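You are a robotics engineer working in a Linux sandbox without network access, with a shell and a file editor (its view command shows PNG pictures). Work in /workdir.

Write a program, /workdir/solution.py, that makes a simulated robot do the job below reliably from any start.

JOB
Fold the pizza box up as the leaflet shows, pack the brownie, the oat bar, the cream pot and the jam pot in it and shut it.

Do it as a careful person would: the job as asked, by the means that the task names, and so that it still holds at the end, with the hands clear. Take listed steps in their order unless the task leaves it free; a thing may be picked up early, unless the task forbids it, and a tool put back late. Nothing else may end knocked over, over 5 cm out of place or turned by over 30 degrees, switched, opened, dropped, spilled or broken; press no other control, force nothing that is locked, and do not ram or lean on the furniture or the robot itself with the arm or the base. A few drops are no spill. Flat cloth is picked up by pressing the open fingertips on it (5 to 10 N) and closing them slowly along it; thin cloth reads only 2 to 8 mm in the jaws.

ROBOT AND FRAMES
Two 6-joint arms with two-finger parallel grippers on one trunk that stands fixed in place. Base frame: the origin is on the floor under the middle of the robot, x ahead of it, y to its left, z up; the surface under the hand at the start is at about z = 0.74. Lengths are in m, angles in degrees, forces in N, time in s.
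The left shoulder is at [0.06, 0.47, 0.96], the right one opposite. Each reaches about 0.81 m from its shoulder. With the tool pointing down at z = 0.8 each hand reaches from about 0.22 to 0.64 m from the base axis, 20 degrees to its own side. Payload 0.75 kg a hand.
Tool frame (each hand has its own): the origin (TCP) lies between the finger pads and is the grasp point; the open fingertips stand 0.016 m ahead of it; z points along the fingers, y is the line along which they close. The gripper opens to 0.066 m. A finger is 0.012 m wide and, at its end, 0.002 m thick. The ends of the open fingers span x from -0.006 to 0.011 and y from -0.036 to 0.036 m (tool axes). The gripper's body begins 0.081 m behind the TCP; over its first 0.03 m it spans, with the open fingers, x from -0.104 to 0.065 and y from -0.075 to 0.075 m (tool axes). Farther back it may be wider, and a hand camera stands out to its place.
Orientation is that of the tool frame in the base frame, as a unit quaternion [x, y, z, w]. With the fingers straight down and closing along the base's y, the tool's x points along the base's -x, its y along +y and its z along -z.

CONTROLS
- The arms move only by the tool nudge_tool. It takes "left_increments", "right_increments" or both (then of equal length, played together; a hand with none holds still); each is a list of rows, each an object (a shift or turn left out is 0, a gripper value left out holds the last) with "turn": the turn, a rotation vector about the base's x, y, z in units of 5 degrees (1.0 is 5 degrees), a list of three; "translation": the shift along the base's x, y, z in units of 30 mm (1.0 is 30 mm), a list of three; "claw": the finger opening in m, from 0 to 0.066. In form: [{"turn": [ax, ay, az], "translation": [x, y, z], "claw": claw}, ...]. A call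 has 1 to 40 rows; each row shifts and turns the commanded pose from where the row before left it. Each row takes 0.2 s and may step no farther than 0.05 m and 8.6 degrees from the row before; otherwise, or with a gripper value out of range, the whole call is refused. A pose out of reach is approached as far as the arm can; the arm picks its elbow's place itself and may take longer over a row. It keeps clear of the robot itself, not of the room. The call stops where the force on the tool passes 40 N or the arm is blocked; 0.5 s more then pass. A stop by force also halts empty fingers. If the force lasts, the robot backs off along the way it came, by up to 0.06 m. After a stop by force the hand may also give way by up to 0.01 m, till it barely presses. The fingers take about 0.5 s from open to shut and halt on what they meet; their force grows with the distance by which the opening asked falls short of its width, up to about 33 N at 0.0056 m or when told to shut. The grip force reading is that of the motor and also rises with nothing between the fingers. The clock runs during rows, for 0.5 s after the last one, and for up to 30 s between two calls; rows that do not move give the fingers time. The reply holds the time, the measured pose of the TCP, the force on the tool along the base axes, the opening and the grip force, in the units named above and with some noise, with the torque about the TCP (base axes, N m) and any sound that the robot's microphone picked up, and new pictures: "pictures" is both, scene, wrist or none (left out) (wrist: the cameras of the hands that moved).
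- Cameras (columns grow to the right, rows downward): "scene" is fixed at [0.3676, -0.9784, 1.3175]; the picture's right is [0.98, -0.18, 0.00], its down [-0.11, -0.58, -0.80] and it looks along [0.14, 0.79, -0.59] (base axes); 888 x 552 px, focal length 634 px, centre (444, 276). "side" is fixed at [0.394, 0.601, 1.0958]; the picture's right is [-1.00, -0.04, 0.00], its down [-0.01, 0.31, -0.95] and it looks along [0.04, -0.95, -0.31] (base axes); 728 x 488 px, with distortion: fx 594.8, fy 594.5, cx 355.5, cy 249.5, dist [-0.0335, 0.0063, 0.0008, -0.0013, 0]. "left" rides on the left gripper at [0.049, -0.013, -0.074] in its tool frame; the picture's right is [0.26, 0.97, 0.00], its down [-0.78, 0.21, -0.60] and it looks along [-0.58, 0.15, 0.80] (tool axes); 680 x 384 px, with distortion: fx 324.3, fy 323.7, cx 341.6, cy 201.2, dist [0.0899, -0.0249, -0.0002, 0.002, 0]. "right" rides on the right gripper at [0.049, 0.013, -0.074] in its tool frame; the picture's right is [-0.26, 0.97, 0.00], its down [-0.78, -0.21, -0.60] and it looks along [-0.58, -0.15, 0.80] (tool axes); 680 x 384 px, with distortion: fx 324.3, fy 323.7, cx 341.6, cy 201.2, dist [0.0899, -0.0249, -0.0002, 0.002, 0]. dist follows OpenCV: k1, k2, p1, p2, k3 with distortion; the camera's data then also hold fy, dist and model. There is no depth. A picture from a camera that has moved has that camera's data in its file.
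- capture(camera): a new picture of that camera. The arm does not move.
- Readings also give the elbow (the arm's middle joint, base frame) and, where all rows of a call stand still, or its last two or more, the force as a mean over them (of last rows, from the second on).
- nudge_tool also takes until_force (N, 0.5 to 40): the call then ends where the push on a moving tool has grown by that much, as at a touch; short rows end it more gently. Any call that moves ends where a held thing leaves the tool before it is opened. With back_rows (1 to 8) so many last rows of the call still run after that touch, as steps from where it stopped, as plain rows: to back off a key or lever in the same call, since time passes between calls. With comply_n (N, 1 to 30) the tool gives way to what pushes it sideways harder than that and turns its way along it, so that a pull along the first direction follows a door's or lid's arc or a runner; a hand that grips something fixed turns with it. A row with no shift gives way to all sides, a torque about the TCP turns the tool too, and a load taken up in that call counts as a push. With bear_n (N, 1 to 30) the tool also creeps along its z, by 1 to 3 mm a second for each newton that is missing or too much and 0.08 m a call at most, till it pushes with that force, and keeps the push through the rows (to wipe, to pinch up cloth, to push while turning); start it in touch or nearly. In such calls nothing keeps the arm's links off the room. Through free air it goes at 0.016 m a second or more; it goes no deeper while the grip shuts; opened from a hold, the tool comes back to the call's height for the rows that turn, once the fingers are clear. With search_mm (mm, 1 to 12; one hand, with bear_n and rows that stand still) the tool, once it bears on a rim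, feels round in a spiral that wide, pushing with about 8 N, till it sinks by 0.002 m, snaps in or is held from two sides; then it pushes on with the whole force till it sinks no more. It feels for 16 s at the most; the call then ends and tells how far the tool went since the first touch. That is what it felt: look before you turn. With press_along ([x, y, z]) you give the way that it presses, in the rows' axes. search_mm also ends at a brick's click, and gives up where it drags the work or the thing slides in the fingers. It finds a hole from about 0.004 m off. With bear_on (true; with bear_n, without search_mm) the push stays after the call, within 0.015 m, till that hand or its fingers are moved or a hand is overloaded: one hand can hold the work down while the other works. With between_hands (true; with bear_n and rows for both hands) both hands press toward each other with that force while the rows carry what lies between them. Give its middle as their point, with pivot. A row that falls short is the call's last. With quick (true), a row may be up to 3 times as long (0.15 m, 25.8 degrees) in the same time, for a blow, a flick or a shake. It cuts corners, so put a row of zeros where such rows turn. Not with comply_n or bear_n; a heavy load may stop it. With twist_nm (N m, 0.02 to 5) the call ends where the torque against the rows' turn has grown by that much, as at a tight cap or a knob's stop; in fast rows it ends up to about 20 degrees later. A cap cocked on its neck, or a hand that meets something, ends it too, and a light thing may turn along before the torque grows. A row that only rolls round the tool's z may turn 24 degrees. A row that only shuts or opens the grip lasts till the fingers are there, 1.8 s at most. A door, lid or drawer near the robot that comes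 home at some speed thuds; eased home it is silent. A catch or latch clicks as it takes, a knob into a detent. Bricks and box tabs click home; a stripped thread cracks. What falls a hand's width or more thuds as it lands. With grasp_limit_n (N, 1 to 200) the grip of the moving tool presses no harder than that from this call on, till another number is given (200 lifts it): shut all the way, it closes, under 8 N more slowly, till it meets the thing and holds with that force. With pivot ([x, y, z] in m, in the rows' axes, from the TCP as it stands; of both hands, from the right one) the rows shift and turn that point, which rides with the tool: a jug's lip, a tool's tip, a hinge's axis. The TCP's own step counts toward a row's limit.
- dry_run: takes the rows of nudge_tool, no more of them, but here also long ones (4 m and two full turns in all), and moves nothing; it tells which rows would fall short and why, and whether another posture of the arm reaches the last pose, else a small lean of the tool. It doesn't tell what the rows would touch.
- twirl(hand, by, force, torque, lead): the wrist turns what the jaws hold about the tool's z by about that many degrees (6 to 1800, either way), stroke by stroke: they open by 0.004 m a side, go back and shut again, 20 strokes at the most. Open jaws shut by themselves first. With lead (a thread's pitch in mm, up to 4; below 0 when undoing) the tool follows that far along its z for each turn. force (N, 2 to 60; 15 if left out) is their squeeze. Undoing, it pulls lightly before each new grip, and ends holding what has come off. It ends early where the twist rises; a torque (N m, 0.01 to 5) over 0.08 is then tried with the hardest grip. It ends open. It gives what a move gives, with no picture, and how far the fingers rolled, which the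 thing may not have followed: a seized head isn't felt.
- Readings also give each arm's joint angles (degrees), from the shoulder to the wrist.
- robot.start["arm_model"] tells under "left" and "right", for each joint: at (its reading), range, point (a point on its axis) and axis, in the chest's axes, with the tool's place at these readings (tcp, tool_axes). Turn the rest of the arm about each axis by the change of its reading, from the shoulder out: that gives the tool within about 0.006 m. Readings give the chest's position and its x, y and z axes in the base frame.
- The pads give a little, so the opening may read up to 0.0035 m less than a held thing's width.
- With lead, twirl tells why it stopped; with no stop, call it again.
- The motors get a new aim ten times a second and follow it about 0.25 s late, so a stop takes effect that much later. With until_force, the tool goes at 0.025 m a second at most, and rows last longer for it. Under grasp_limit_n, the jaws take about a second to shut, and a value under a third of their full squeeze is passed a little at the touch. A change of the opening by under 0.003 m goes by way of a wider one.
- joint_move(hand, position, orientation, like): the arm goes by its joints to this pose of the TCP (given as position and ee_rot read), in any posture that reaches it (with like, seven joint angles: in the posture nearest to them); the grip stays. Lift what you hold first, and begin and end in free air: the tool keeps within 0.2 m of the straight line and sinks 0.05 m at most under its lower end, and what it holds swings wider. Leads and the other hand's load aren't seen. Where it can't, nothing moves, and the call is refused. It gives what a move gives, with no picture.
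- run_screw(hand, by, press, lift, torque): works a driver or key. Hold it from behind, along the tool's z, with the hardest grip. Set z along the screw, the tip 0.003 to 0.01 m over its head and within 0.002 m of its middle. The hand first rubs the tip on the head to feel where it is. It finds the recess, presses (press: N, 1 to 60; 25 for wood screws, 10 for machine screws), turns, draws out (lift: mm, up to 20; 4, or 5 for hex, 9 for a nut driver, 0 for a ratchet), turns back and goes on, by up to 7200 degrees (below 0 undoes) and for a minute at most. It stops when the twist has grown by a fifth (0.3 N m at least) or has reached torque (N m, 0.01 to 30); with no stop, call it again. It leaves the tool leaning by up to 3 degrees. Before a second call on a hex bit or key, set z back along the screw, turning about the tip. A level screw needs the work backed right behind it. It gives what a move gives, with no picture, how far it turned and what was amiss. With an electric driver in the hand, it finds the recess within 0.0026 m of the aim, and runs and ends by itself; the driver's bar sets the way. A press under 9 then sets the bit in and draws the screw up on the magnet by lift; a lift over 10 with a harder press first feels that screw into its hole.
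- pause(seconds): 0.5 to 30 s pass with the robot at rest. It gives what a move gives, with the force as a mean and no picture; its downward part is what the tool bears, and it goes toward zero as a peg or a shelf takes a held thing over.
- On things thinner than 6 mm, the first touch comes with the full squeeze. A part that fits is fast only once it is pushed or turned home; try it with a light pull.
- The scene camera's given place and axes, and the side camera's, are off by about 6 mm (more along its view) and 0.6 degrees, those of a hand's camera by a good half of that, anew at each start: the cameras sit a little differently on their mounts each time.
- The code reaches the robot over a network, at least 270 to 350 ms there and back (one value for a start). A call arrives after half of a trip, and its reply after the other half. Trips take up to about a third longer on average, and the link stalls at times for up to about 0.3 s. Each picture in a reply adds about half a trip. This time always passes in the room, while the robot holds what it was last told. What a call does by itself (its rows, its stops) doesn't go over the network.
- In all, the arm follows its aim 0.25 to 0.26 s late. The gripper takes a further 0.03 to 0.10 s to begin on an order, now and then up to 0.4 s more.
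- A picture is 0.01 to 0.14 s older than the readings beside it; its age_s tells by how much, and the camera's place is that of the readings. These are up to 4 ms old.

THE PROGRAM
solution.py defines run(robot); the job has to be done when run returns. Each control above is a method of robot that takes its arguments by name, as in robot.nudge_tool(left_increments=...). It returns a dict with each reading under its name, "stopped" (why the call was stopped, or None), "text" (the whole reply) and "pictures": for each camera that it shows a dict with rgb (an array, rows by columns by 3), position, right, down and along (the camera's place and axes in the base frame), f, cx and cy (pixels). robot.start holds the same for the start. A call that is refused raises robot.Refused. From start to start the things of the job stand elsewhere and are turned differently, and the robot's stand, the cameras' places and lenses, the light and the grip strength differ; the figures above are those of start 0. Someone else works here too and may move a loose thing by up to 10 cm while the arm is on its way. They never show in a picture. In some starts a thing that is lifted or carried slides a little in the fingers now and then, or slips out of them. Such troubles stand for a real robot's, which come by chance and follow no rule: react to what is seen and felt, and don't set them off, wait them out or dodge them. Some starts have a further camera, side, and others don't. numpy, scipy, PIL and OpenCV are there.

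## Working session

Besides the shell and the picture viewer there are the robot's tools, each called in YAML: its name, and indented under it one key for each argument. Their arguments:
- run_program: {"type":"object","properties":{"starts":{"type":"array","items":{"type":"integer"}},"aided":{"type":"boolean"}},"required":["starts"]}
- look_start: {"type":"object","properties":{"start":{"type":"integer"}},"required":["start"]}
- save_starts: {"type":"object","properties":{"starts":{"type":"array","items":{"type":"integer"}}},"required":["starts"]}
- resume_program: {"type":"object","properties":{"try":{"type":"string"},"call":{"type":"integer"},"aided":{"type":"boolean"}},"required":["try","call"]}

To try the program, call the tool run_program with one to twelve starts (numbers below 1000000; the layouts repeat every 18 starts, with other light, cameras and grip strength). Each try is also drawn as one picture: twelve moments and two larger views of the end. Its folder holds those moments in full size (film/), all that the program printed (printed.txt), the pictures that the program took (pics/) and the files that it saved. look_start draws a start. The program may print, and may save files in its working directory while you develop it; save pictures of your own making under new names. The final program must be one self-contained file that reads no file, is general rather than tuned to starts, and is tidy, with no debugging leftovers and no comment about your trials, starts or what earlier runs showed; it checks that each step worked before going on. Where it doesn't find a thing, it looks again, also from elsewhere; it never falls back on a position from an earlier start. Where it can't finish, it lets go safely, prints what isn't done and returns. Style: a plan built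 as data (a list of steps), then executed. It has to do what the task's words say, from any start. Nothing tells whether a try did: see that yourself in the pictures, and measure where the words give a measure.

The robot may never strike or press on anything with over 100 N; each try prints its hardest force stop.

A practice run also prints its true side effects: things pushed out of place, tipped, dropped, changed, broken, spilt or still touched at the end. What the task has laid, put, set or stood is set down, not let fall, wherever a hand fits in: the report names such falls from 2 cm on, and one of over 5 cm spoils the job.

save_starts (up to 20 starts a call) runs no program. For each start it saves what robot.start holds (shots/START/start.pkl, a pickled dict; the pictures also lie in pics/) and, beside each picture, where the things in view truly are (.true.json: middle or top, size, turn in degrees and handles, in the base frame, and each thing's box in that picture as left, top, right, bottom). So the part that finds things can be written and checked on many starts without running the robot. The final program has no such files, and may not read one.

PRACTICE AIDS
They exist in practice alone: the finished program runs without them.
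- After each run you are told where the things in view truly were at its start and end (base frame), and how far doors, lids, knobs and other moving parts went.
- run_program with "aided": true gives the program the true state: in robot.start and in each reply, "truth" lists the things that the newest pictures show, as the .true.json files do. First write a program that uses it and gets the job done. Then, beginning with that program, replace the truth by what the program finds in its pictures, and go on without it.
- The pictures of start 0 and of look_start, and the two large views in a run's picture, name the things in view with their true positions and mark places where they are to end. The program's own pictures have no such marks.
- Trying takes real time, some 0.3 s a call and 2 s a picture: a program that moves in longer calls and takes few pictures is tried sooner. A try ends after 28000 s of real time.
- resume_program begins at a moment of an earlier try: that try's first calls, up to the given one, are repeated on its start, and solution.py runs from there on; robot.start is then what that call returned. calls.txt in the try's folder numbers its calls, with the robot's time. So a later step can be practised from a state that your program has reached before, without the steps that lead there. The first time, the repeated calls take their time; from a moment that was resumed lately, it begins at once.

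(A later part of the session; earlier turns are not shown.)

run_program:
  starts: [36,38,39,41,43,44,46,47,49,51,52,53]
  aided: true

```text
start 36: the program ran to its end; ended at 1742 s after 840 calls; force stops 3, the hardest at 40 N; side effects: none; picture: runs/097_start36/film.png
truly, at the start (base frame, m): pizza box middle [0.462, -0.25, 0.741], turned 169.0 degrees; brownie middle [0.557, 0.09, 0.757], turned -98.0 degrees; pizza box inside top [0.462, -0.252, 0.743], turned 169.0 degrees; oat bar middle [0.535, 0.0, 0.755], turned -15.0 degrees; cream pot middle [0.449, 0.113, 0.755], turned -102.0 degrees; jam pot middle [0.431, 0.025, 0.755], turned -102.0 degrees; pizza box back wall middle [0.441, -0.361, 0.741], turned to -0.0 degrees (shut 90.0, open 0.0); snack tray middle [0.494, 0.057, 0.742], turned -102.0 degrees; pizza box right back ear middle [0.335, -0.34, 0.741], turned to 0.0 degrees (shut 90.0, open 0.0); pizza box right side middle [0.356, -0.23, 0.741], turned to 0.0 degrees (shut 90.0, open 0.0); pizza box left back ear middle [0.547, -0.381, 0.741], turned to 0.0 degrees (shut 90.0, open 0.0); pizza box lid middle [0.421, -0.467, 0.741], turned to 0.0 degrees (shut 90.0, open 0.0); pizza box left side middle [0.569, -0.27, 0.741], turned to 0.0 degrees (shut 90.0, open 0.0); pizza box right lid wing middle [0.324, -0.452, 0.741], turned to 0.0 degrees (shut 90.0, open 0.0); pizza box right front ear middle [0.378, -0.116, 0.741], turned to -0.0 degrees (shut 90.0, open 0.0); pizza box front wall middle [0.484, -0.139, 0.741], turned to -0.0 degrees (shut 90.0, open 0.0)
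truly, at the end (base frame, m): pizza box middle [0.405, -0.203, 0.741], turned -174.0 degrees; brownie middle [0.438, -0.243, 0.755], turned -84.0 degrees; pizza box inside top [0.405, -0.205, 0.743], turned -174.0 degrees; oat bar middle [0.432, -0.165, 0.753], turned -84.0 degrees; cream pot middle [0.367, -0.24, 0.753], turned 174.0 degrees; jam pot middle [0.367, -0.166, 0.753], turned -66.0 degrees; blue tea towel middle [0.45, 0.394, 0.767], its own corners [[0.509, 0.474, 0.75], [0.459, 0.427, 0.745], [0.368, 0.312, 0.746], [0.485, 0.405, 0.773]], 19% lying open; pizza box right back ear middle [0.352, -0.298, 0.763], turned to 89.4 degrees (shut 90.0, open 0.0); pizza box back wall middle [0.415, -0.295, 0.763], turned to 87.2 degrees (shut 90.0, open 0.0); pizza box left back ear middle [0.476, -0.284, 0.763], turned to 89.4 degrees (shut 90.0, open 0.0); pizza box lid middle [0.405, -0.21, 0.781], turned to 94.7 degrees (shut 90.0, open 0.0); pizza box right lid wing middle [0.325, -0.216, 0.765], turned to 96.0 degrees (shut 90.0, open 0.0); pizza box right side middle [0.318, -0.212, 0.763], turned to 89.5 degrees (shut 90.0, open 0.0); green napkin middle [0.585, 0.416, 0.76], its own corners [[0.601, 0.476, 0.745], [0.628, 0.393, 0.745], [0.565, 0.309, 0.751], [0.487, 0.45, 0.768]], 31% lying open; laundry tray middle [0.585, 0.42, 0.762], turned -90.0 degrees; pizza box left lid wing middle [0.487, -0.199, 0.765], turned to 90.1 degrees (shut 90.0, open 0.0)
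truly, parts that move: pizza box back wall turns from 90 (shut) to 0 (open) degrees: -0 at the start, -0.6 to 89 on the way, 87.2 at the end; pizza box right back ear turns from 90 (shut) to 0 (open) degrees: 0 at the start, -24.2 to 144.4 on the way, 89.4 at the end; pizza box right side turns from 90 (shut) to 0 (open) degrees: 0 at the start, 0 to 144.7 on the way, 89.5 at the end; pizza box left back ear turns from 90 (shut) to 0 (open) degrees: 0 at the start, -24.3 to 148.5 on the way, 89.4 at the end; pizza box lid turns from 90 (shut) to 0 (open) degrees: 0 at the start, -0.9 to 94.7 on the way, 94.7 at the end; pizza box left side turns from 90 (shut) to 0 (open) degrees: 0 at the start, 0 to 144.7 on the way, 89.5 at the end; pizza box right lid wing turns from 90 (shut) to 0 (open) degrees: 0 at the start, 0 to 162.4 on the way, 96 at the end; pizza box right front ear turns from 90 (shut) to 0 (open) degrees: -0 at the start, -24.2 to 142.7 on the way, 89.5 at the end
MARK 838 press t=1730
END BW=87 FW=89 IW=88 LBE=89 LFE=90 LW=90 LS=90 lid=95 LF=85 RBE=89 RFE=90 RW=96 RS=90 WT=91 box=[ 405. -203.  741.] -174.0 tilt=0

start 38: the program ran to its end; ended at 1818 s after 838 calls; force stops 2, the hardest at 40 N; side effects: none; picture: runs/097_start38/film.png
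truly, at the start (base frame, m): pizza box middle [0.492, -0.311, 0.741], turned 145.0 degrees; brownie middle [0.452, 0.082, 0.757], turned 147.0 degrees; pizza box inside top [0.491, -0.313, 0.743], turned 145.0 degrees; oat bar middle [0.38, 0.141, 0.755], turned -130.0 degrees; cream pot middle [0.519, 0.17, 0.755], turned 143.0 degrees; jam pot middle [0.447, 0.224, 0.755], turned 143.0 degrees; snack tray middle [0.45, 0.153, 0.742], turned 143.0 degrees; pizza box right side middle [0.403, -0.249, 0.741], turned to 0.0 degrees (shut 90.0, open 0.0); pizza box right front ear middle [0.47, -0.155, 0.741], turned to -0.0 degrees (shut 90.0, open 0.0); pizza box right back ear middle [0.339, -0.342, 0.741], turned to 0.0 degrees (shut 90.0, open 0.0); pizza box front wall middle [0.557, -0.219, 0.741], turned to -0.0 degrees (shut 90.0, open 0.0); pizza box wall top middle [0.571, -0.198, 0.741], turned to -0.0 degrees (shut 90.0, open 0.0); pizza box inner wall middle [0.585, -0.178, 0.741], turned to 0.0 degrees (shut 90.0, open 0.0); pizza box back wall middle [0.427, -0.404, 0.741], turned to -0.0 degrees (shut 90.0, open 0.0); pizza box right lid wing middle [0.282, -0.438, 0.741], turned to 0.0 degrees (shut 90.0, open 0.0); blue tea towel middle [0.4, 0.444, 0.767], its own corners [[0.459, 0.524, 0.75], [0.409, 0.477, 0.745], [0.318, 0.362, 0.746], [0.435, 0.455, 0.773]], 19% lying open
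truly, at the end (base frame, m): pizza box middle [0.401, -0.204, 0.741], turned -172.0 degrees; brownie middle [0.432, -0.236, 0.755], turned -172.0 degrees; pizza box inside top [0.401, -0.206, 0.743], turned -172.0 degrees; oat bar middle [0.425, -0.165, 0.753], turned -82.0 degrees; cream pot middle [0.364, -0.239, 0.753], turned 60.0 degrees; jam pot middle [0.362, -0.164, 0.753], turned 150.0 degrees; blue tea towel middle [0.4, 0.444, 0.767], its own corners [[0.459, 0.524, 0.75], [0.409, 0.477, 0.745], [0.318, 0.362, 0.746], [0.435, 0.455, 0.773]], 19% lying open; pizza box right back ear middle [0.351, -0.3, 0.763], turned to 89.3 degrees (shut 90.0, open 0.0); green napkin middle [0.535, 0.466, 0.76], its own corners [[0.551, 0.526, 0.745], [0.578, 0.443, 0.745], [0.515, 0.359, 0.751], [0.437, 0.5, 0.768]], 31% lying open; pizza box back wall middle [0.413, -0.296, 0.763], turned to 87.2 degrees (shut 90.0, open 0.0); laundry tray middle [0.535, 0.47, 0.762], turned -90.0 degrees; pizza box left back ear middle [0.474, -0.284, 0.763], turned to 89.3 degrees (shut 90.0, open 0.0); pizza box lid middle [0.402, -0.211, 0.783], turned to 94.0 degrees (shut 90.0, open 0.0); pizza box right lid wing middle [0.322, -0.22, 0.766], turned to 97.1 degrees (shut 90.0, open 0.0); pizza box right side middle [0.315, -0.216, 0.763], turned to 89.3 degrees (shut 90.0, open 0.0); pizza box left lid wing middle [0.483, -0.198, 0.766], turned to 90.1 degrees (shut 90.0, open 0.0)
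truly, parts that move: pizza box right side turns from 90 (shut) to 0 (open) degrees: 0 at the start, 0 to 143.6 on the way, 89.3 at the end; pizza box right front ear turns from 90 (shut) to 0 (open) degrees: -0 at the start, -21.5 to 137.2 on the way, 89.5 at the end; pizza box right back ear turns from 90 (shut) to 0 (open) degrees: 0 at the start, -21.5 to 149 on the way, 89.3 at the end; pizza box front wall turns from 90 (shut) to 0 (open) degrees: -0 at the start, -0.2 to 92.9 on the way, 89.3 at the end; pizza box wall top turns from 90 (shut) to 0 (open) degrees: -0 at the start, -0 to 111.2 on the way, 91.7 at the end; pizza box inner wall turns from 90 (shut) to 0 (open) degrees: 0 at the start, -0.9 to 108.7 on the way, 87.3 at the end; pizza box back wall turns from 90 (shut) to 0 (open) degrees: -0 at the start, -0.6 to 90.6 on the way, 87.2 at the end; pizza box right lid wing turns from 90 (shut) to 0 (open) degrees: 0 at the start, 0 to 164.1 on the way, 97.1 at the end
MARK 836 press t=1806
END BW=87 FW=89 IW=87 LBE=89 LFE=90 LW=90 LS=89 lid=94 LF=86 RBE=89 RFE=90 RW=97 RS=89 WT=92 box=[ 401. -204.  741.] -172.0 tilt=0

start 39: the program ran to its end; ended at 1761 s after 841 calls; force stops 0; side effects: none; picture: runs/097_start39/film.png
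truly, at the start (base frame, m): pizza box middle [0.446, -0.155, 0.741], turned -164.0 degrees; brownie middle [0.643, 0.189, 0.757], turned -143.0 degrees; pizza box inside top [0.447, -0.156, 0.743], turned -164.0 degrees; oat bar middle [0.563, 0.141, 0.755], turned -60.0 degrees; cream pot middle [0.582, 0.281, 0.755], turned -147.0 degrees; jam pot middle [0.507, 0.232, 0.755], turned -147.0 degrees; pizza box right front ear middle [0.31, -0.074, 0.741], turned to -0.0 degrees (shut 90.0, open 0.0); pizza box front wall middle [0.415, -0.046, 0.741], turned to -0.0 degrees (shut 90.0, open 0.0); pizza box wall top middle [0.408, -0.022, 0.741], turned to 0.0 degrees (shut 90.0, open 0.0); pizza box inner wall middle [0.401, 0.002, 0.741], turned to 0.0 degrees (shut 90.0, open 0.0); snack tray middle [0.575, 0.211, 0.742], turned -147.0 degrees; pizza box right side middle [0.342, -0.185, 0.741], turned to 0.0 degrees (shut 90.0, open 0.0); pizza box left front ear middle [0.518, -0.014, 0.741], turned to -0.0 degrees (shut 90.0, open 0.0); pizza box left side middle [0.55, -0.125, 0.741], turned to 0.0 degrees (shut 90.0, open 0.0); blue tea towel middle [0.4, 0.495, 0.767], its own corners [[0.459, 0.574, 0.75], [0.409, 0.527, 0.745], [0.318, 0.412, 0.746], [0.435, 0.505, 0.773]], 19% lying open; pizza box right back ear middle [0.374, -0.293, 0.741], turned to 0.0 degrees (shut 90.0, open 0.0)
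truly, at the end (base frame, m): pizza box middle [0.401, -0.2, 0.741], turned -172.0 degrees; brownie middle [0.434, -0.238, 0.755], turned -83.0 degrees; pizza box inside top [0.402, -0.202, 0.743], turned -172.0 degrees; oat bar middle [0.427, -0.163, 0.753], turned -82.0 degrees; cream pot middle [0.363, -0.24, 0.753], turned 131.0 degrees; jam pot middle [0.364, -0.165, 0.753], turned -139.0 degrees; blue tea towel middle [0.4, 0.495, 0.767], its own corners [[0.459, 0.574, 0.75], [0.409, 0.527, 0.745], [0.318, 0.412, 0.746], [0.435, 0.505, 0.773]], 19% lying open; pizza box right back ear middle [0.351, -0.296, 0.763], turned to 89.3 degrees (shut 90.0, open 0.0); green napkin middle [0.534, 0.517, 0.76], its own corners [[0.551, 0.576, 0.745], [0.578, 0.494, 0.745], [0.514, 0.41, 0.751], [0.437, 0.55, 0.768]], 31% lying open; laundry tray middle [0.535, 0.52, 0.762], turned -90.0 degrees; pizza box back wall middle [0.414, -0.292, 0.763], turned to 87.2 degrees (shut 90.0, open 0.0); pizza box left back ear middle [0.475, -0.28, 0.763], turned to 89.3 degrees (shut 90.0, open 0.0); pizza box lid middle [0.402, -0.207, 0.781], turned to 94.8 degrees (shut 90.0, open 0.0); pizza box right lid wing middle [0.322, -0.216, 0.765], turned to 95.0 degrees (shut 90.0, open 0.0); pizza box right side middle [0.315, -0.212, 0.763], turned to 89.6 degrees (shut 90.0, open 0.0); pizza box left lid wing middle [0.483, -0.194, 0.765], turned to 90.2 degrees (shut 90.0, open 0.0)
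truly, parts that move: pizza box right front ear turns from 90 (shut) to 0 (open) degrees: -0 at the start, -26.6 to 142.8 on the way, 89.5 at the end; pizza box front wall turns from 90 (shut) to 0 (open) degrees: -0 at the start, -0.2 to 96.6 on the way, 89.3 at the end; pizza box wall top turns from 90 (shut) to 0 (open) degrees: 0 at the start, 0 to 114.4 on the way, 93.6 at the end; pizza box inner wall turns from 90 (shut) to 0 (open) degrees: 0 at the start, -1.1 to 108 on the way, 85.4 at the end; pizza box right side turns from 90 (shut) to 0 (open) degrees: 0 at the start, 0 to 145.6 on the way, 89.6 at the end; pizza box left front ear turns from 90 (shut) to 0 (open) degrees: -0 at the start, -14 to 134.1 on the way, 89.5 at the end; pizza box left side turns from 90 (shut) to 0 (open) degrees: 0 at the start, 0 to 141.1 on the way, 89.6 at the end; pizza box right back ear turns from 90 (shut) to 0 (open) degrees: 0 at the start, -26.6 to 143.7 on the way, 89.3 at the end
MARK 839 press t=1749
END BW=87 FW=89 IW=85 LBE=89 LFE=90 LW=90 LS=90 lid=95 LF=85 RBE=89 RFE=90 RW=95 RS=90 WT=94 box=[ 401. -200.  741.] -172.0 tilt=0

start 41: the program ran to its end; ended at 1779 s after 861 calls; force stops 1, the hardest at 40 N; side effects: none; picture: runs/097_start41/film.png
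truly, at the start (base frame, m): pizza box middle [0.423, -0.178, 0.741], turned 151.0 degrees; brownie middle [0.442, 0.25, 0.757], turned 4.0 degrees; pizza box inside top [0.422, -0.179, 0.743], turned 151.0 degrees; oat bar middle [0.535, 0.247, 0.755], turned 87.0 degrees; cream pot middle [0.443, 0.14, 0.755], turned 0.0 degrees; jam pot middle [0.533, 0.14, 0.755], turned 0.0 degrees; snack tray middle [0.487, 0.195, 0.742], turned 0.0 degrees; pizza box right side middle [0.328, -0.125, 0.741], turned to 0.0 degrees (shut 90.0, open 0.0); blue tea towel middle [0.4, 0.544, 0.767], its own corners [[0.459, 0.624, 0.75], [0.409, 0.577, 0.745], [0.318, 0.462, 0.746], [0.435, 0.555, 0.773]], 19% lying open; pizza box right front ear middle [0.385, -0.024, 0.741], turned to 0.0 degrees (shut 90.0, open 0.0); pizza box right back ear middle [0.273, -0.223, 0.741], turned to 0.0 degrees (shut 90.0, open 0.0); green napkin middle [0.535, 0.566, 0.76], its own corners [[0.551, 0.626, 0.745], [0.578, 0.543, 0.745], [0.515, 0.459, 0.751], [0.437, 0.6, 0.768]], 31% lying open; pizza box front wall middle [0.478, -0.079, 0.741], turned to -0.0 degrees (shut 90.0, open 0.0); pizza box back wall middle [0.367, -0.277, 0.741], turned to -0.0 degrees (shut 90.0, open 0.0); laundry tray middle [0.535, 0.57, 0.762], turned -90.0 degrees; pizza box wall top middle [0.49, -0.057, 0.741], turned to -0.0 degrees (shut 90.0, open 0.0)
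truly, at the end (base frame, m): pizza box middle [0.399, -0.198, 0.741], turned -173.0 degrees; brownie middle [0.432, -0.236, 0.755], turned 7.0 degrees; pizza box inside top [0.4, -0.199, 0.743], turned -173.0 degrees; oat bar middle [0.426, -0.159, 0.753], turned 96.0 degrees; cream pot middle [0.361, -0.234, 0.753], turned -83.0 degrees; jam pot middle [0.365, -0.159, 0.753], turned 6.0 degrees; blue tea towel middle [0.4, 0.544, 0.767], its own corners [[0.459, 0.624, 0.75], [0.409, 0.577, 0.745], [0.318, 0.462, 0.746], [0.435, 0.555, 0.773]], 19% lying open; pizza box right back ear middle [0.349, -0.293, 0.763], turned to 89.3 degrees (shut 90.0, open 0.0); green napkin middle [0.535, 0.566, 0.76], its own corners [[0.551, 0.626, 0.745], [0.578, 0.543, 0.745], [0.515, 0.459, 0.751], [0.437, 0.6, 0.768]], 31% lying open; pizza box back wall middle [0.411, -0.29, 0.763], turned to 87.2 degrees (shut 90.0, open 0.0); laundry tray middle [0.535, 0.57, 0.762], turned -90.0 degrees; pizza box left back ear middle [0.472, -0.278, 0.763], turned to 89.3 degrees (shut 90.0, open 0.0); pizza box lid middle [0.4, -0.205, 0.782], turned to 94.3 degrees (shut 90.0, open 0.0); pizza box right lid wing middle [0.32, -0.212, 0.766], turned to 93.9 degrees (shut 90.0, open 0.0); pizza box right side middle [0.313, -0.208, 0.763], turned to 89.6 degrees (shut 90.0, open 0.0); pizza box left lid wing middle [0.481, -0.192, 0.766], turned to 90.8 degrees (shut 90.0, open 0.0)
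truly, parts that move: pizza box right side turns from 90 (shut) to 0 (open) degrees: 0 at the start, 0 to 144.1 on the way, 89.6 at the end; pizza box right front ear turns from 90 (shut) to 0 (open) degrees: 0 at the start, -22.8 to 137.6 on the way, 89.5 at the end; pizza box right back ear turns from 90 (shut) to 0 (open) degrees: 0 at the start, -22.8 to 145.6 on the way, 89.3 at the end; pizza box front wall turns from 90 (shut) to 0 (open) degrees: -0 at the start, -0.4 to 95.9 on the way, 89.3 at the end; pizza box back wall turns from 90 (shut) to 0 (open) degrees: -0 at the start, -0.6 to 90.6 on the way, 87.2 at the end; pizza box wall top turns from 90 (shut) to 0 (open) degrees: -0 at the start, -0.1 to 112.2 on the way, 93.7 at the end; pizza box lid turns from 90 (shut) to 0 (open) degrees: -0 at the start, -0.8 to 94.3 on the way, 94.3 at the end; pizza box left lid wing turns from 90 (shut) to 0 (open) degrees: 0 at the start, 0 to 164.4 on the way, 90.8 at the end
MARK 859 press t=1768
END BW=87 FW=89 IW=85 LBE=89 LFE=90 LW=91 LS=90 lid=94 LF=85 RBE=89 RFE=90 RW=94 RS=90 WT=94 box=[ 399. -198.  741.] -173.0 tilt=0

start 43: the program ran to its end; ended at 1789 s after 863 calls; force stops 0; side effects: none; picture: runs/097_start43/film.png
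truly, at the start (base frame, m): pizza box middle [0.506, -0.221, 0.741], turned 178.0 degrees; brownie middle [0.403, 0.198, 0.757], turned 91.0 degrees; pizza box inside top [0.506, -0.223, 0.743], turned 178.0 degrees; oat bar middle [0.411, 0.291, 0.755], turned 174.0 degrees; cream pot middle [0.513, 0.192, 0.755], turned 87.0 degrees; jam pot middle [0.517, 0.282, 0.755], turned 87.0 degrees; pizza box right front ear middle [0.403, -0.102, 0.741], turned to -0.0 degrees (shut 90.0, open 0.0); pizza box right side middle [0.398, -0.217, 0.741], turned to 0.0 degrees (shut 90.0, open 0.0); pizza box front wall middle [0.511, -0.108, 0.741], turned to -0.0 degrees (shut 90.0, open 0.0); pizza box wall top middle [0.512, -0.083, 0.741], turned to -0.0 degrees (shut 90.0, open 0.0); pizza box inner wall middle [0.513, -0.059, 0.741], turned to 0.0 degrees (shut 90.0, open 0.0); snack tray middle [0.46, 0.24, 0.742], turned 87.0 degrees; pizza box right back ear middle [0.394, -0.329, 0.741], turned to 0.0 degrees (shut 90.0, open 0.0); pizza box left front ear middle [0.619, -0.111, 0.741], turned to -0.0 degrees (shut 90.0, open 0.0); pizza box back wall middle [0.502, -0.335, 0.741], turned to -0.0 degrees (shut 90.0, open 0.0); pizza box left side middle [0.614, -0.226, 0.741], turned to 0.0 degrees (shut 90.0, open 0.0)
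truly, at the end (base frame, m): pizza box middle [0.392, -0.202, 0.741], turned -172.0 degrees; brownie middle [0.427, -0.24, 0.755], turned 97.0 degrees; pizza box inside top [0.393, -0.204, 0.743], turned -172.0 degrees; oat bar middle [0.419, -0.162, 0.753], turned 97.0 degrees; cream pot middle [0.355, -0.238, 0.753], turned 6.0 degrees; jam pot middle [0.358, -0.166, 0.753], turned 94.0 degrees; blue tea towel middle [0.4, 0.545, 0.767], its own corners [[0.459, 0.624, 0.75], [0.409, 0.577, 0.745], [0.317, 0.462, 0.746], [0.435, 0.555, 0.773]], 19% lying open; pizza box right back ear middle [0.343, -0.298, 0.763], turned to 89.3 degrees (shut 90.0, open 0.0); green napkin middle [0.534, 0.567, 0.76], its own corners [[0.551, 0.626, 0.745], [0.578, 0.544, 0.745], [0.514, 0.46, 0.751], [0.437, 0.6, 0.768]], 31% lying open; pizza box back wall middle [0.405, -0.294, 0.763], turned to 87.1 degrees (shut 90.0, open 0.0); laundry tray middle [0.535, 0.57, 0.762], turned -90.0 degrees; pizza box left back ear middle [0.466, -0.281, 0.763], turned to 89.3 degrees (shut 90.0, open 0.0); pizza box lid middle [0.393, -0.209, 0.783], turned to 93.7 degrees (shut 90.0, open 0.0); pizza box right lid wing middle [0.313, -0.217, 0.767], turned to 95.1 degrees (shut 90.0, open 0.0); pizza box right side middle [0.307, -0.214, 0.763], turned to 89.6 degrees (shut 90.0, open 0.0); pizza box left lid wing middle [0.474, -0.196, 0.767], turned to 90.5 degrees (shut 90.0, open 0.0)
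truly, parts that move: pizza box right front ear turns from 90 (shut) to 0 (open) degrees: -0 at the start, -24.4 to 137.6 on the way, 89.5 at the end; pizza box right side turns from 90 (shut) to 0 (open) degrees: 0 at the start, 0 to 144.8 on the way, 89.6 at the end; pizza box front wall turns from 90 (shut) to 0 (open) degrees: -0 at the start, -0.2 to 92.7 on the way, 89.3 at the end; pizza box wall top turns from 90 (shut) to 0 (open) degrees: -0 at the start, -0 to 112.3 on the way, 94.2 at the end; pizza box inner wall turns from 90 (shut) to 0 (open) degrees: 0 at the start, -1.2 to 108.7 on the way, 84.9 at the end; pizza box right back ear turns from 90 (shut) to 0 (open) degrees: 0 at the start, -24.4 to 145.8 on the way, 89.3 at the end; pizza box left front ear turns from 90 (shut) to 0 (open) degrees: -0 at the start, -21.4 to 132.2 on the way, 89.5 at the end; pizza box back wall turns from 90 (shut) to 0 (open) degrees: -0 at the start, -0.6 to 90.6 on the way, 87.1 at the end
MARK 861 press t=1777
END BW=87 FW=89 IW=85 LBE=89 LFE=90 LW=90 LS=90 lid=94 LF=86 RBE=89 RFE=90 RW=95 RS=90 WT=94 box=[ 392. -202.  741.] -172.0 tilt=0

start 44: the program ran to its end; ended at 1673 s after 829 calls; force stops 3, the hardest at 42 N; side effects: none; picture: runs/097_start44/film.png
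truly, at the start (base frame, m): pizza box middle [0.384, -0.217, 0.741], turned -175.0 degrees; brownie middle [0.508, 0.075, 0.757], turned -169.0 degrees; pizza box inside top [0.384, -0.219, 0.743], turned -175.0 degrees; oat bar middle [0.415, 0.067, 0.755], turned -86.0 degrees; cream pot middle [0.495, 0.184, 0.755], turned -173.0 degrees; jam pot middle [0.405, 0.173, 0.755], turned -173.0 degrees; snack tray middle [0.457, 0.124, 0.742], turned -173.0 degrees; pizza box right front ear middle [0.267, -0.111, 0.741], turned to -0.0 degrees (shut 90.0, open 0.0); pizza box front wall middle [0.374, -0.104, 0.741], turned to -0.0 degrees (shut 90.0, open 0.0); pizza box wall top middle [0.372, -0.08, 0.741], turned to 0.0 degrees (shut 90.0, open 0.0); pizza box inner wall middle [0.37, -0.055, 0.741], turned to 0.0 degrees (shut 90.0, open 0.0); pizza box right side middle [0.276, -0.226, 0.741], turned to 0.0 degrees (shut 90.0, open 0.0); pizza box left front ear middle [0.482, -0.093, 0.741], turned to -0.0 degrees (shut 90.0, open 0.0); pizza box right back ear middle [0.285, -0.338, 0.741], turned to 0.0 degrees (shut 90.0, open 0.0); pizza box left side middle [0.491, -0.208, 0.741], turned to 0.0 degrees (shut 90.0, open 0.0); pizza box back wall middle [0.393, -0.33, 0.741], turned to -0.0 degrees (shut 90.0, open 0.0)
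truly, at the end (base frame, m): pizza box middle [0.403, -0.215, 0.741], turned -170.0 degrees; brownie middle [0.438, -0.252, 0.755], turned -81.0 degrees; pizza box inside top [0.404, -0.217, 0.743], turned -170.0 degrees; oat bar middle [0.428, -0.175, 0.753], turned -81.0 degrees; cream pot middle [0.372, -0.255, 0.753], turned 105.0 degrees; jam pot middle [0.365, -0.177, 0.753], turned -170.0 degrees; pizza box lid flap middle [0.414, -0.275, 0.956], turned to -5.2 degrees (shut 90.0, open 0.0); pizza box right lid wing middle [0.337, -0.303, 0.855], turned to 94.5 degrees (shut 90.0, open 0.0); pizza box lid middle [0.42, -0.305, 0.858], turned to 56.4 degrees (shut 90.0, open 0.0); green napkin middle [0.435, 0.466, 0.76], its own corners [[0.451, 0.526, 0.745], [0.478, 0.443, 0.745], [0.415, 0.359, 0.751], [0.337, 0.5, 0.768]], 31% lying open; blue tea towel middle [0.3, 0.444, 0.767], its own corners [[0.359, 0.524, 0.75], [0.309, 0.477, 0.745], [0.218, 0.362, 0.746], [0.335, 0.455, 0.773]], 19% lying open; laundry tray middle [0.435, 0.47, 0.762], turned -90.0 degrees; pizza box left lid wing middle [0.497, -0.274, 0.855], turned to 90.6 degrees (shut 90.0, open 0.0); pizza box right back ear middle [0.358, -0.315, 0.763], turned to 86.6 degrees (shut 90.0, open 0.0); pizza box back wall middle [0.422, -0.319, 0.759], turned to 51.7 degrees (shut 90.0, open 0.0); yellow bar cloth middle [0.569, 0.452, 0.762], its own corners [[0.607, 0.558, 0.767], [0.582, 0.429, 0.745], [0.562, 0.33, 0.786], [0.483, 0.493, 0.77]], 33% lying open
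truly, parts that move: pizza box right front ear turns from 90 (shut) to 0 (open) degrees: -0 at the start, -27.6 to 136 on the way, 89.5 at the end; pizza box front wall turns from 90 (shut) to 0 (open) degrees: -0 at the start, -0.3 to 93.2 on the way, 89.4 at the end; pizza box wall top turns from 90 (shut) to 0 (open) degrees: 0 at the start, 0 to 112.6 on the way, 94.6 at the end; pizza box inner wall turns from 90 (shut) to 0 (open) degrees: 0 at the start, 0 to 108 on the way, 84.4 at the end; pizza box right side turns from 90 (shut) to 0 (open) degrees: 0 at the start, 0 to 146 on the way, 89.7 at the end; pizza box left front ear turns from 90 (shut) to 0 (open) degrees: -0 at the start, -20 to 133.1 on the way, 89.5 at the end; pizza box right back ear turns from 90 (shut) to 0 (open) degrees: 0 at the start, -27.6 to 142.3 on the way, 86.6 at the end; pizza box left side turns from 90 (shut) to 0 (open) degrees: 0 at the start, 0 to 143.2 on the way, 89.7 at the end
MARK 827 press t=1661
END BW=52 FW=89 IW=84 LBE=90 LFE=90 LW=91 LS=90 lid=56 LF=-5 RBE=87 RFE=90 RW=94 RS=90 WT=95 box=[ 403. -215.  741.] -170.0 tilt=0

start 46: the program ran to its end; ended at 1679 s after 803 calls; force stops 0; side effects: none; picture: runs/097_start46/film.png
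truly, at the start (base frame, m): pizza box middle [0.468, -0.289, 0.741], turned -161.0 degrees; brownie middle [0.47, 0.213, 0.757], turned -19.0 degrees; pizza box inside top [0.469, -0.29, 0.743], turned -161.0 degrees; oat bar middle [0.554, 0.174, 0.755], turned 64.0 degrees; cream pot middle [0.427, 0.112, 0.755], turned -23.0 degrees; jam pot middle [0.51, 0.077, 0.755], turned -23.0 degrees; snack tray middle [0.49, 0.145, 0.742], turned -23.0 degrees; pizza box right front ear middle [0.328, -0.215, 0.741], turned to -0.0 degrees (shut 90.0, open 0.0); pizza box inner wall middle [0.415, -0.135, 0.741], turned to 0.0 degrees (shut 90.0, open 0.0); pizza box wall top middle [0.423, -0.158, 0.741], turned to 0.0 degrees (shut 90.0, open 0.0); pizza box front wall middle [0.431, -0.182, 0.741], turned to -0.0 degrees (shut 90.0, open 0.0); pizza box right side middle [0.366, -0.324, 0.741], turned to 0.0 degrees (shut 90.0, open 0.0); blue tea towel middle [0.45, 0.394, 0.767], its own corners [[0.509, 0.474, 0.75], [0.459, 0.427, 0.745], [0.368, 0.312, 0.746], [0.485, 0.405, 0.773]], 19% lying open; pizza box left front ear middle [0.532, -0.144, 0.741], turned to -0.0 degrees (shut 90.0, open 0.0); pizza box right back ear middle [0.403, -0.431, 0.741], turned to 0.0 degrees (shut 90.0, open 0.0); pizza box left side middle [0.57, -0.253, 0.741], turned to 0.0 degrees (shut 90.0, open 0.0)
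truly, at the end (base frame, m): pizza box middle [0.396, -0.202, 0.741], turned -172.0 degrees; brownie middle [0.429, -0.236, 0.755], turned 8.0 degrees; pizza box inside top [0.397, -0.204, 0.743], turned -172.0 degrees; oat bar middle [0.421, -0.164, 0.753], turned 98.0 degrees; cream pot middle [0.358, -0.238, 0.753], turned -75.0 degrees; jam pot middle [0.358, -0.167, 0.753], turned -15.0 degrees; blue tea towel middle [0.45, 0.394, 0.767], its own corners [[0.509, 0.474, 0.75], [0.459, 0.427, 0.745], [0.368, 0.312, 0.746], [0.485, 0.405, 0.773]], 19% lying open; pizza box right back ear middle [0.348, -0.299, 0.763], turned to 89.3 degrees (shut 90.0, open 0.0); pizza box back wall middle [0.41, -0.294, 0.763], turned to 87.1 degrees (shut 90.0, open 0.0); pizza box left back ear middle [0.471, -0.281, 0.763], turned to 89.3 degrees (shut 90.0, open 0.0); pizza box lid middle [0.398, -0.209, 0.783], turned to 93.8 degrees (shut 90.0, open 0.0); pizza box right lid wing middle [0.318, -0.218, 0.767], turned to 97.3 degrees (shut 90.0, open 0.0); pizza box right side middle [0.311, -0.215, 0.763], turned to 89.8 degrees (shut 90.0, open 0.0); green napkin middle [0.585, 0.416, 0.76], its own corners [[0.601, 0.476, 0.745], [0.628, 0.393, 0.745], [0.565, 0.309, 0.751], [0.487, 0.45, 0.768]], 31% lying open; laundry tray middle [0.585, 0.42, 0.762], turned -90.0 degrees; pizza box left lid wing middle [0.478, -0.195, 0.766], turned to 90.6 degrees (shut 90.0, open 0.0)
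truly, parts that move: pizza box right front ear turns from 90 (shut) to 0 (open) degrees: -0 at the start, -27.9 to 137.1 on the way, 89.5 at the end; pizza box inner wall turns from 90 (shut) to 0 (open) degrees: 0 at the start, -1.1 to 106.6 on the way, 84.1 at the end; pizza box wall top turns from 90 (shut) to 0 (open) degrees: 0 at the start, 0 to 114.3 on the way, 94.9 at the end; pizza box front wall turns from 90 (shut) to 0 (open) degrees: -0 at the start, -0.2 to 90.9 on the way, 89.4 at the end; pizza box right side turns from 90 (shut) to 0 (open) degrees: 0 at the start, 0 to 146.6 on the way, 89.8 at the end; pizza box left front ear turns from 90 (shut) to 0 (open) degrees: -0 at the start, -28 to 134.3 on the way, 89.5 at the end; pizza box right back ear turns from 90 (shut) to 0 (open) degrees: 0 at the start, -27.9 to 148.1 on the way, 89.3 at the end; pizza box left side turns from 90 (shut) to 0 (open) degrees: 0 at the start, 0 to 146.6 on the way, 89.8 at the end
MARK 801 press t=1667
END BW=87 FW=89 IW=84 LBE=89 LFE=90 LW=91 LS=90 lid=94 LF=86 RBE=89 RFE=90 RW=97 RS=90 WT=95 box=[ 396. -202.  741.] -172.0 tilt=0

start 47: the program ran to its end; ended at 1731 s after 824 calls; force stops 0; side effects: none; picture: runs/097_start47/film.png
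truly, at the start (base frame, m): pizza box middle [0.438, -0.229, 0.741], turned 147.0 degrees; brownie middle [0.475, 0.068, 0.757], turned 174.0 degrees; pizza box inside top [0.437, -0.231, 0.743], turned 147.0 degrees; oat bar middle [0.384, 0.088, 0.755], turned -103.0 degrees; cream pot middle [0.495, 0.176, 0.755], turned 170.0 degrees; jam pot middle [0.406, 0.192, 0.755], turned 170.0 degrees; pizza box right side middle [0.347, -0.171, 0.741], turned to 0.0 degrees (shut 90.0, open 0.0); pizza box right front ear middle [0.41, -0.074, 0.741], turned to 0.0 degrees (shut 90.0, open 0.0); pizza box front wall middle [0.499, -0.134, 0.741], turned to -0.0 degrees (shut 90.0, open 0.0); pizza box right back ear middle [0.286, -0.265, 0.741], turned to 0.0 degrees (shut 90.0, open 0.0); pizza box wall top middle [0.513, -0.113, 0.741], turned to -0.0 degrees (shut 90.0, open 0.0); pizza box back wall middle [0.377, -0.324, 0.741], turned to -0.0 degrees (shut 90.0, open 0.0); pizza box inner wall middle [0.526, -0.092, 0.741], turned to 0.0 degrees (shut 90.0, open 0.0); pizza box left side middle [0.529, -0.288, 0.741], turned to 0.0 degrees (shut 90.0, open 0.0); snack tray middle [0.44, 0.13, 0.742], turned 170.0 degrees; pizza box left front ear middle [0.591, -0.19, 0.741], turned to -0.0 degrees (shut 90.0, open 0.0)
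truly, at the end (base frame, m): pizza box middle [0.404, -0.2, 0.741], turned -173.0 degrees; brownie middle [0.434, -0.238, 0.755], turned -174.0 degrees; pizza box inside top [0.405, -0.202, 0.743], turned -173.0 degrees; oat bar middle [0.432, -0.165, 0.753], turned -84.0 degrees; cream pot middle [0.371, -0.233, 0.753], turned 85.0 degrees; jam pot middle [0.368, -0.168, 0.753], turned 171.0 degrees; blue tea towel middle [0.4, 0.445, 0.767], its own corners [[0.459, 0.524, 0.75], [0.409, 0.477, 0.745], [0.318, 0.362, 0.746], [0.435, 0.455, 0.773]], 19% lying open; pizza box right back ear middle [0.353, -0.295, 0.763], turned to 89.3 degrees (shut 90.0, open 0.0); green napkin middle [0.534, 0.467, 0.76], its own corners [[0.551, 0.526, 0.745], [0.578, 0.444, 0.745], [0.514, 0.36, 0.751], [0.437, 0.5, 0.768]], 31% lying open; laundry tray middle [0.535, 0.47, 0.762], turned -90.0 degrees; pizza box back wall middle [0.415, -0.292, 0.763], turned to 87.2 degrees (shut 90.0, open 0.0); pizza box left back ear middle [0.476, -0.281, 0.763], turned to 89.3 degrees (shut 90.0, open 0.0); pizza box lid middle [0.405, -0.207, 0.782], turned to 94.2 degrees (shut 90.0, open 0.0); pizza box right lid wing middle [0.325, -0.214, 0.766], turned to 95.5 degrees (shut 90.0, open 0.0); pizza box right side middle [0.318, -0.21, 0.763], turned to 89.8 degrees (shut 90.0, open 0.0); pizza box left lid wing middle [0.486, -0.195, 0.766], turned to 90.4 degrees (shut 90.0, open 0.0)
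truly, parts that move: pizza box right side turns from 90 (shut) to 0 (open) degrees: 0 at the start, 0 to 143.5 on the way, 89.8 at the end; pizza box right front ear turns from 90 (shut) to 0 (open) degrees: 0 at the start, -20.8 to 143.8 on the way, 89.5 at the end; pizza box front wall turns from 90 (shut) to 0 (open) degrees: -0 at the start, -0.2 to 97.6 on the way, 89.4 at the end; pizza box right back ear turns from 90 (shut) to 0 (open) degrees: 0 at the start, -20.8 to 148.5 on the way, 89.3 at the end; pizza box wall top turns from 90 (shut) to 0 (open) degrees: -0 at the start, -0 to 112.7 on the way, 95 at the end; pizza box back wall turns from 90 (shut) to 0 (open) degrees: -0 at the start, -1.4 to 90.5 on the way, 87.2 at the end; pizza box inner wall turns from 90 (shut) to 0 (open) degrees: 0 at the start, -0.7 to 109.3 on the way, 84.1 at the end; pizza box left side turns from 90 (shut) to 0 (open) degrees: 0 at the start, 0 to 143.3 on the way, 89.8 at the end
MARK 822 press t=1719
END BW=87 FW=89 IW=84 LBE=89 LFE=90 LW=90 LS=90 lid=94 LF=85 RBE=89 RFE=90 RW=96 RS=90 WT=95 box=[ 404. -200.  741.] -173.0 tilt=0

start 49: the program ran to its end; ended at 1810 s after 871 calls; force stops 1, the hardest at 41 N; side effects: none; picture: runs/097_start49/film.png
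truly, at the start (base frame, m): pizza box middle [0.431, -0.146, 0.741], turned -169.0 degrees; brownie middle [0.351, 0.262, 0.757], turned 71.0 degrees; pizza box inside top [0.432, -0.147, 0.743], turned -169.0 degrees; oat bar middle [0.39, 0.347, 0.755], turned 154.0 degrees; cream pot middle [0.452, 0.219, 0.755], turned 67.0 degrees; jam pot middle [0.487, 0.301, 0.755], turned 67.0 degrees; pizza box right front ear middle [0.303, -0.054, 0.741], turned to -0.0 degrees (shut 90.0, open 0.0); snack tray middle [0.419, 0.282, 0.742], turned 67.0 degrees; blue tea towel middle [0.35, 0.544, 0.767], its own corners [[0.409, 0.624, 0.75], [0.359, 0.577, 0.745], [0.268, 0.462, 0.746], [0.385, 0.555, 0.773]], 19% lying open; pizza box wall top middle [0.404, -0.01, 0.741], turned to 0.0 degrees (shut 90.0, open 0.0); pizza box front wall middle [0.409, -0.035, 0.741], turned to -0.0 degrees (shut 90.0, open 0.0); pizza box inner wall middle [0.399, 0.014, 0.741], turned to 0.0 degrees (shut 90.0, open 0.0); green napkin middle [0.485, 0.566, 0.76], its own corners [[0.501, 0.626, 0.745], [0.528, 0.543, 0.745], [0.465, 0.459, 0.751], [0.387, 0.6, 0.768]], 31% lying open; pizza box right side middle [0.325, -0.167, 0.741], turned to 0.0 degrees (shut 90.0, open 0.0); laundry tray middle [0.485, 0.57, 0.762], turned -90.0 degrees; yellow bar cloth middle [0.619, 0.552, 0.762], its own corners [[0.657, 0.658, 0.767], [0.632, 0.529, 0.745], [0.612, 0.43, 0.786], [0.533, 0.593, 0.77]], 33% lying open
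truly, at the end (base frame, m): pizza box middle [0.403, -0.198, 0.741], turned -174.0 degrees; brownie middle [0.438, -0.235, 0.755], turned 95.0 degrees; pizza box inside top [0.403, -0.2, 0.743], turned -174.0 degrees; oat bar middle [0.43, -0.16, 0.753], turned 95.0 degrees; cream pot middle [0.36, -0.233, 0.753], turned -19.0 degrees; jam pot middle [0.367, -0.156, 0.753], turned 72.0 degrees; blue tea towel middle [0.35, 0.544, 0.767], its own corners [[0.409, 0.624, 0.75], [0.359, 0.577, 0.745], [0.268, 0.462, 0.746], [0.385, 0.555, 0.773]], 19% lying open; green napkin middle [0.485, 0.566, 0.76], its own corners [[0.501, 0.626, 0.745], [0.528, 0.543, 0.745], [0.465, 0.459, 0.751], [0.387, 0.6, 0.768]], 31% lying open; laundry tray middle [0.485, 0.57, 0.762], turned -90.0 degrees; pizza box right back ear middle [0.35, -0.293, 0.763], turned to 89.3 degrees (shut 90.0, open 0.0); pizza box back wall middle [0.413, -0.29, 0.763], turned to 87.1 degrees (shut 90.0, open 0.0); pizza box left back ear middle [0.474, -0.279, 0.763], turned to 89.3 degrees (shut 90.0, open 0.0); pizza box lid middle [0.403, -0.205, 0.784], turned to 93.4 degrees (shut 90.0, open 0.0); pizza box right lid wing middle [0.323, -0.211, 0.767], turned to 95.3 degrees (shut 90.0, open 0.0); pizza box right side middle [0.317, -0.207, 0.763], turned to 89.7 degrees (shut 90.0, open 0.0); yellow bar cloth middle [0.619, 0.552, 0.762], its own corners [[0.657, 0.658, 0.767], [0.632, 0.529, 0.745], [0.612, 0.43, 0.786], [0.533, 0.593, 0.77]], 33% lying open
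truly, parts that move: pizza box right front ear turns from 90 (shut) to 0 (open) degrees: -0 at the start, -27.4 to 137.5 on the way, 89.5 at the end; pizza box wall top turns from 90 (shut) to 0 (open) degrees: 0 at the start, -0.1 to 112.2 on the way, 94.8 at the end; pizza box front wall turns from 90 (shut) to 0 (open) degrees: -0 at the start, -0.2 to 95.5 on the way, 89.4 at the end; pizza box inner wall turns from 90 (shut) to 0 (open) degrees: 0 at the start, 0 to 109.8 on the way, 84.3 at the end; pizza box right side turns from 90 (shut) to 0 (open) degrees: 0 at the start, 0 to 145.9 on the way, 89.7 at the end; pizza box right lid wing turns from 90 (shut) to 0 (open) degrees: 0 at the start, 0 to 160.6 on the way, 95.3 at the end; pizza box right back ear turns from 90 (shut) to 0 (open) degrees: 0 at the start, -27.3 to 147.2 on the way, 89.3 at the end; pizza box lid turns from 90 (shut) to 0 (open) degrees: 0 at the start, -0.8 to 93.4 on the way, 93.4 at the end
MARK 869 press t=1799
END BW=87 FW=89 IW=84 LBE=89 LFE=90 LW=90 LS=90 lid=93 LF=86 RBE=89 RFE=90 RW=95 RS=90 WT=95 box=[ 403. -198.  741.] -174.0 tilt=0

start 51: the program ran to its end; ended at 1718 s after 855 calls; force stops 1, the hardest at 40 N; side effects: none; picture: runs/097_start51/film.png
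truly, at the start (base frame, m): pizza box middle [0.36, -0.21, 0.741], turned 178.0 degrees; brownie middle [0.532, 0.143, 0.757], turned -94.0 degrees; pizza box inside top [0.36, -0.211, 0.743], turned 178.0 degrees; oat bar middle [0.516, 0.052, 0.755], turned -11.0 degrees; cream pot middle [0.423, 0.159, 0.755], turned -98.0 degrees; jam pot middle [0.41, 0.069, 0.755], turned -98.0 degrees; pizza box back wall middle [0.356, -0.323, 0.741], turned to -0.0 degrees (shut 90.0, open 0.0); pizza box right side middle [0.252, -0.206, 0.741], turned to 0.0 degrees (shut 90.0, open 0.0); pizza box left side middle [0.468, -0.213, 0.741], turned to 0.0 degrees (shut 90.0, open 0.0); pizza box front wall middle [0.364, -0.096, 0.741], turned to -0.0 degrees (shut 90.0, open 0.0); pizza box right back ear middle [0.248, -0.318, 0.741], turned to 0.0 degrees (shut 90.0, open 0.0); pizza box wall top middle [0.365, -0.072, 0.741], turned to 0.0 degrees (shut 90.0, open 0.0); pizza box left back ear middle [0.464, -0.326, 0.741], turned to 0.0 degrees (shut 90.0, open 0.0); pizza box right front ear middle [0.256, -0.091, 0.741], turned to -0.0 degrees (shut 90.0, open 0.0); pizza box left front ear middle [0.472, -0.098, 0.741], turned to -0.0 degrees (shut 90.0, open 0.0); pizza box inner wall middle [0.366, -0.047, 0.741], turned to 0.0 degrees (shut 90.0, open 0.0)
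truly, at the end (base frame, m): pizza box middle [0.4, -0.203, 0.741], turned -173.0 degrees; brownie middle [0.431, -0.241, 0.755], turned -84.0 degrees; pizza box inside top [0.4, -0.204, 0.743], turned -173.0 degrees; oat bar middle [0.427, -0.166, 0.753], turned -83.0 degrees; cream pot middle [0.365, -0.238, 0.753], turned 179.0 degrees; jam pot middle [0.364, -0.166, 0.753], turned -61.0 degrees; blue tea towel middle [0.35, 0.445, 0.767], its own corners [[0.409, 0.524, 0.75], [0.359, 0.477, 0.745], [0.268, 0.362, 0.746], [0.385, 0.455, 0.773]], 19% lying open; green napkin middle [0.484, 0.467, 0.76], its own corners [[0.501, 0.526, 0.745], [0.528, 0.444, 0.745], [0.464, 0.36, 0.751], [0.387, 0.5, 0.768]], 31% lying open; laundry tray middle [0.485, 0.47, 0.762], turned -90.0 degrees; pizza box right back ear middle [0.349, -0.298, 0.763], turned to 89.3 degrees (shut 90.0, open 0.0); pizza box back wall middle [0.411, -0.295, 0.763], turned to 87.2 degrees (shut 90.0, open 0.0); pizza box left back ear middle [0.472, -0.283, 0.763], turned to 89.3 degrees (shut 90.0, open 0.0); pizza box lid middle [0.401, -0.21, 0.783], turned to 94.1 degrees (shut 90.0, open 0.0); pizza box right lid wing middle [0.32, -0.217, 0.766], turned to 95.0 degrees (shut 90.0, open 0.0); pizza box right side middle [0.314, -0.213, 0.763], turned to 89.8 degrees (shut 90.0, open 0.0); yellow bar cloth middle [0.619, 0.453, 0.762], its own corners [[0.656, 0.558, 0.767], [0.632, 0.429, 0.745], [0.612, 0.33, 0.786], [0.533, 0.493, 0.77]], 33% lying open
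truly, parts that move: pizza box back wall turns from 90 (shut) to 0 (open) degrees: -0 at the start, -0.6 to 89.8 on the way, 87.2 at the end; pizza box right side turns from 90 (shut) to 0 (open) degrees: 0 at the start, 0 to 144.9 on the way, 89.8 at the end; pizza box left side turns from 90 (shut) to 0 (open) degrees: 0 at the start, 0 to 143.9 on the way, 89.8 at the end; pizza box front wall turns from 90 (shut) to 0 (open) degrees: -0 at the start, -0.2 to 97.7 on the way, 89.4 at the end; pizza box right back ear turns from 90 (shut) to 0 (open) degrees: 0 at the start, -24.7 to 147.1 on the way, 89.3 at the end; pizza box wall top turns from 90 (shut) to 0 (open) degrees: 0 at the start, -0.1 to 111.9 on the way, 94.9 at the end; pizza box left back ear turns from 90 (shut) to 0 (open) degrees: 0 at the start, -22.2 to 150.2 on the way, 89.3 at the end; pizza box right front ear turns from 90 (shut) to 0 (open) degrees: -0 at the start, -24.7 to 142.6 on the way, 89.5 at the end
MARK 853 press t=1707
END BW=87 FW=89 IW=84 LBE=89 LFE=90 LW=90 LS=90 lid=94 LF=86 RBE=89 RFE=90 RW=95 RS=90 WT=95 box=[ 400. -203.  741.] -173.0 tilt=0

start 52: the program ran to its end; ended at 1730 s after 856 calls; force stops 1, the hardest at 40 N; side effects: none; picture: runs/097_start52/film.png
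truly, at the start (base frame, m): pizza box middle [0.453, -0.215, 0.741], turned 176.0 degrees; brownie middle [0.514, 0.201, 0.757], turned 171.0 degrees; pizza box inside top [0.453, -0.217, 0.743], turned 176.0 degrees; oat bar middle [0.425, 0.225, 0.755], turned -106.0 degrees; cream pot middle [0.54, 0.308, 0.755], turned 167.0 degrees; jam pot middle [0.452, 0.329, 0.755], turned 167.0 degrees; pizza box right front ear middle [0.354, -0.092, 0.741], turned to -0.0 degrees (shut 90.0, open 0.0); pizza box inner wall middle [0.465, -0.053, 0.741], turned to 0.0 degrees (shut 90.0, open 0.0); pizza box wall top middle [0.463, -0.078, 0.741], turned to -0.0 degrees (shut 90.0, open 0.0); pizza box front wall middle [0.461, -0.103, 0.741], turned to -0.0 degrees (shut 90.0, open 0.0); pizza box right side middle [0.345, -0.207, 0.741], turned to 0.0 degrees (shut 90.0, open 0.0); pizza box left front ear middle [0.569, -0.109, 0.741], turned to -0.0 degrees (shut 90.0, open 0.0); pizza box right back ear middle [0.337, -0.32, 0.741], turned to 0.0 degrees (shut 90.0, open 0.0); pizza box left side middle [0.561, -0.224, 0.741], turned to 0.0 degrees (shut 90.0, open 0.0); snack tray middle [0.483, 0.265, 0.742], turned 167.0 degrees; pizza box back wall middle [0.444, -0.328, 0.741], turned to -0.0 degrees (shut 90.0, open 0.0)
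truly, at the end (base frame, m): pizza box middle [0.394, -0.204, 0.741], turned -174.0 degrees; brownie middle [0.427, -0.24, 0.755], turned -174.0 degrees; pizza box inside top [0.395, -0.205, 0.743], turned -174.0 degrees; oat bar middle [0.421, -0.164, 0.753], turned -84.0 degrees; cream pot middle [0.357, -0.238, 0.753], turned 84.0 degrees; jam pot middle [0.36, -0.164, 0.753], turned 173.0 degrees; blue tea towel middle [0.4, 0.544, 0.767], its own corners [[0.459, 0.624, 0.75], [0.409, 0.577, 0.745], [0.318, 0.462, 0.746], [0.435, 0.555, 0.773]], 19% lying open; pizza box right back ear middle [0.342, -0.299, 0.763], turned to 89.3 degrees (shut 90.0, open 0.0); green napkin middle [0.535, 0.566, 0.76], its own corners [[0.551, 0.626, 0.745], [0.578, 0.543, 0.745], [0.515, 0.459, 0.751], [0.437, 0.6, 0.768]], 31% lying open; pizza box back wall middle [0.405, -0.296, 0.763], turned to 87.1 degrees (shut 90.0, open 0.0); laundry tray middle [0.535, 0.57, 0.762], turned -90.0 degrees; pizza box left back ear middle [0.466, -0.285, 0.763], turned to 89.3 degrees (shut 90.0, open 0.0); pizza box lid middle [0.395, -0.211, 0.783], turned to 93.6 degrees (shut 90.0, open 0.0); pizza box right lid wing middle [0.315, -0.217, 0.767], turned to 95.8 degrees (shut 90.0, open 0.0); pizza box right side middle [0.308, -0.213, 0.763], turned to 89.2 degrees (shut 90.0, open 0.0); pizza box left lid wing middle [0.477, -0.199, 0.767], turned to 89.6 degrees (shut 90.0, open 0.0)
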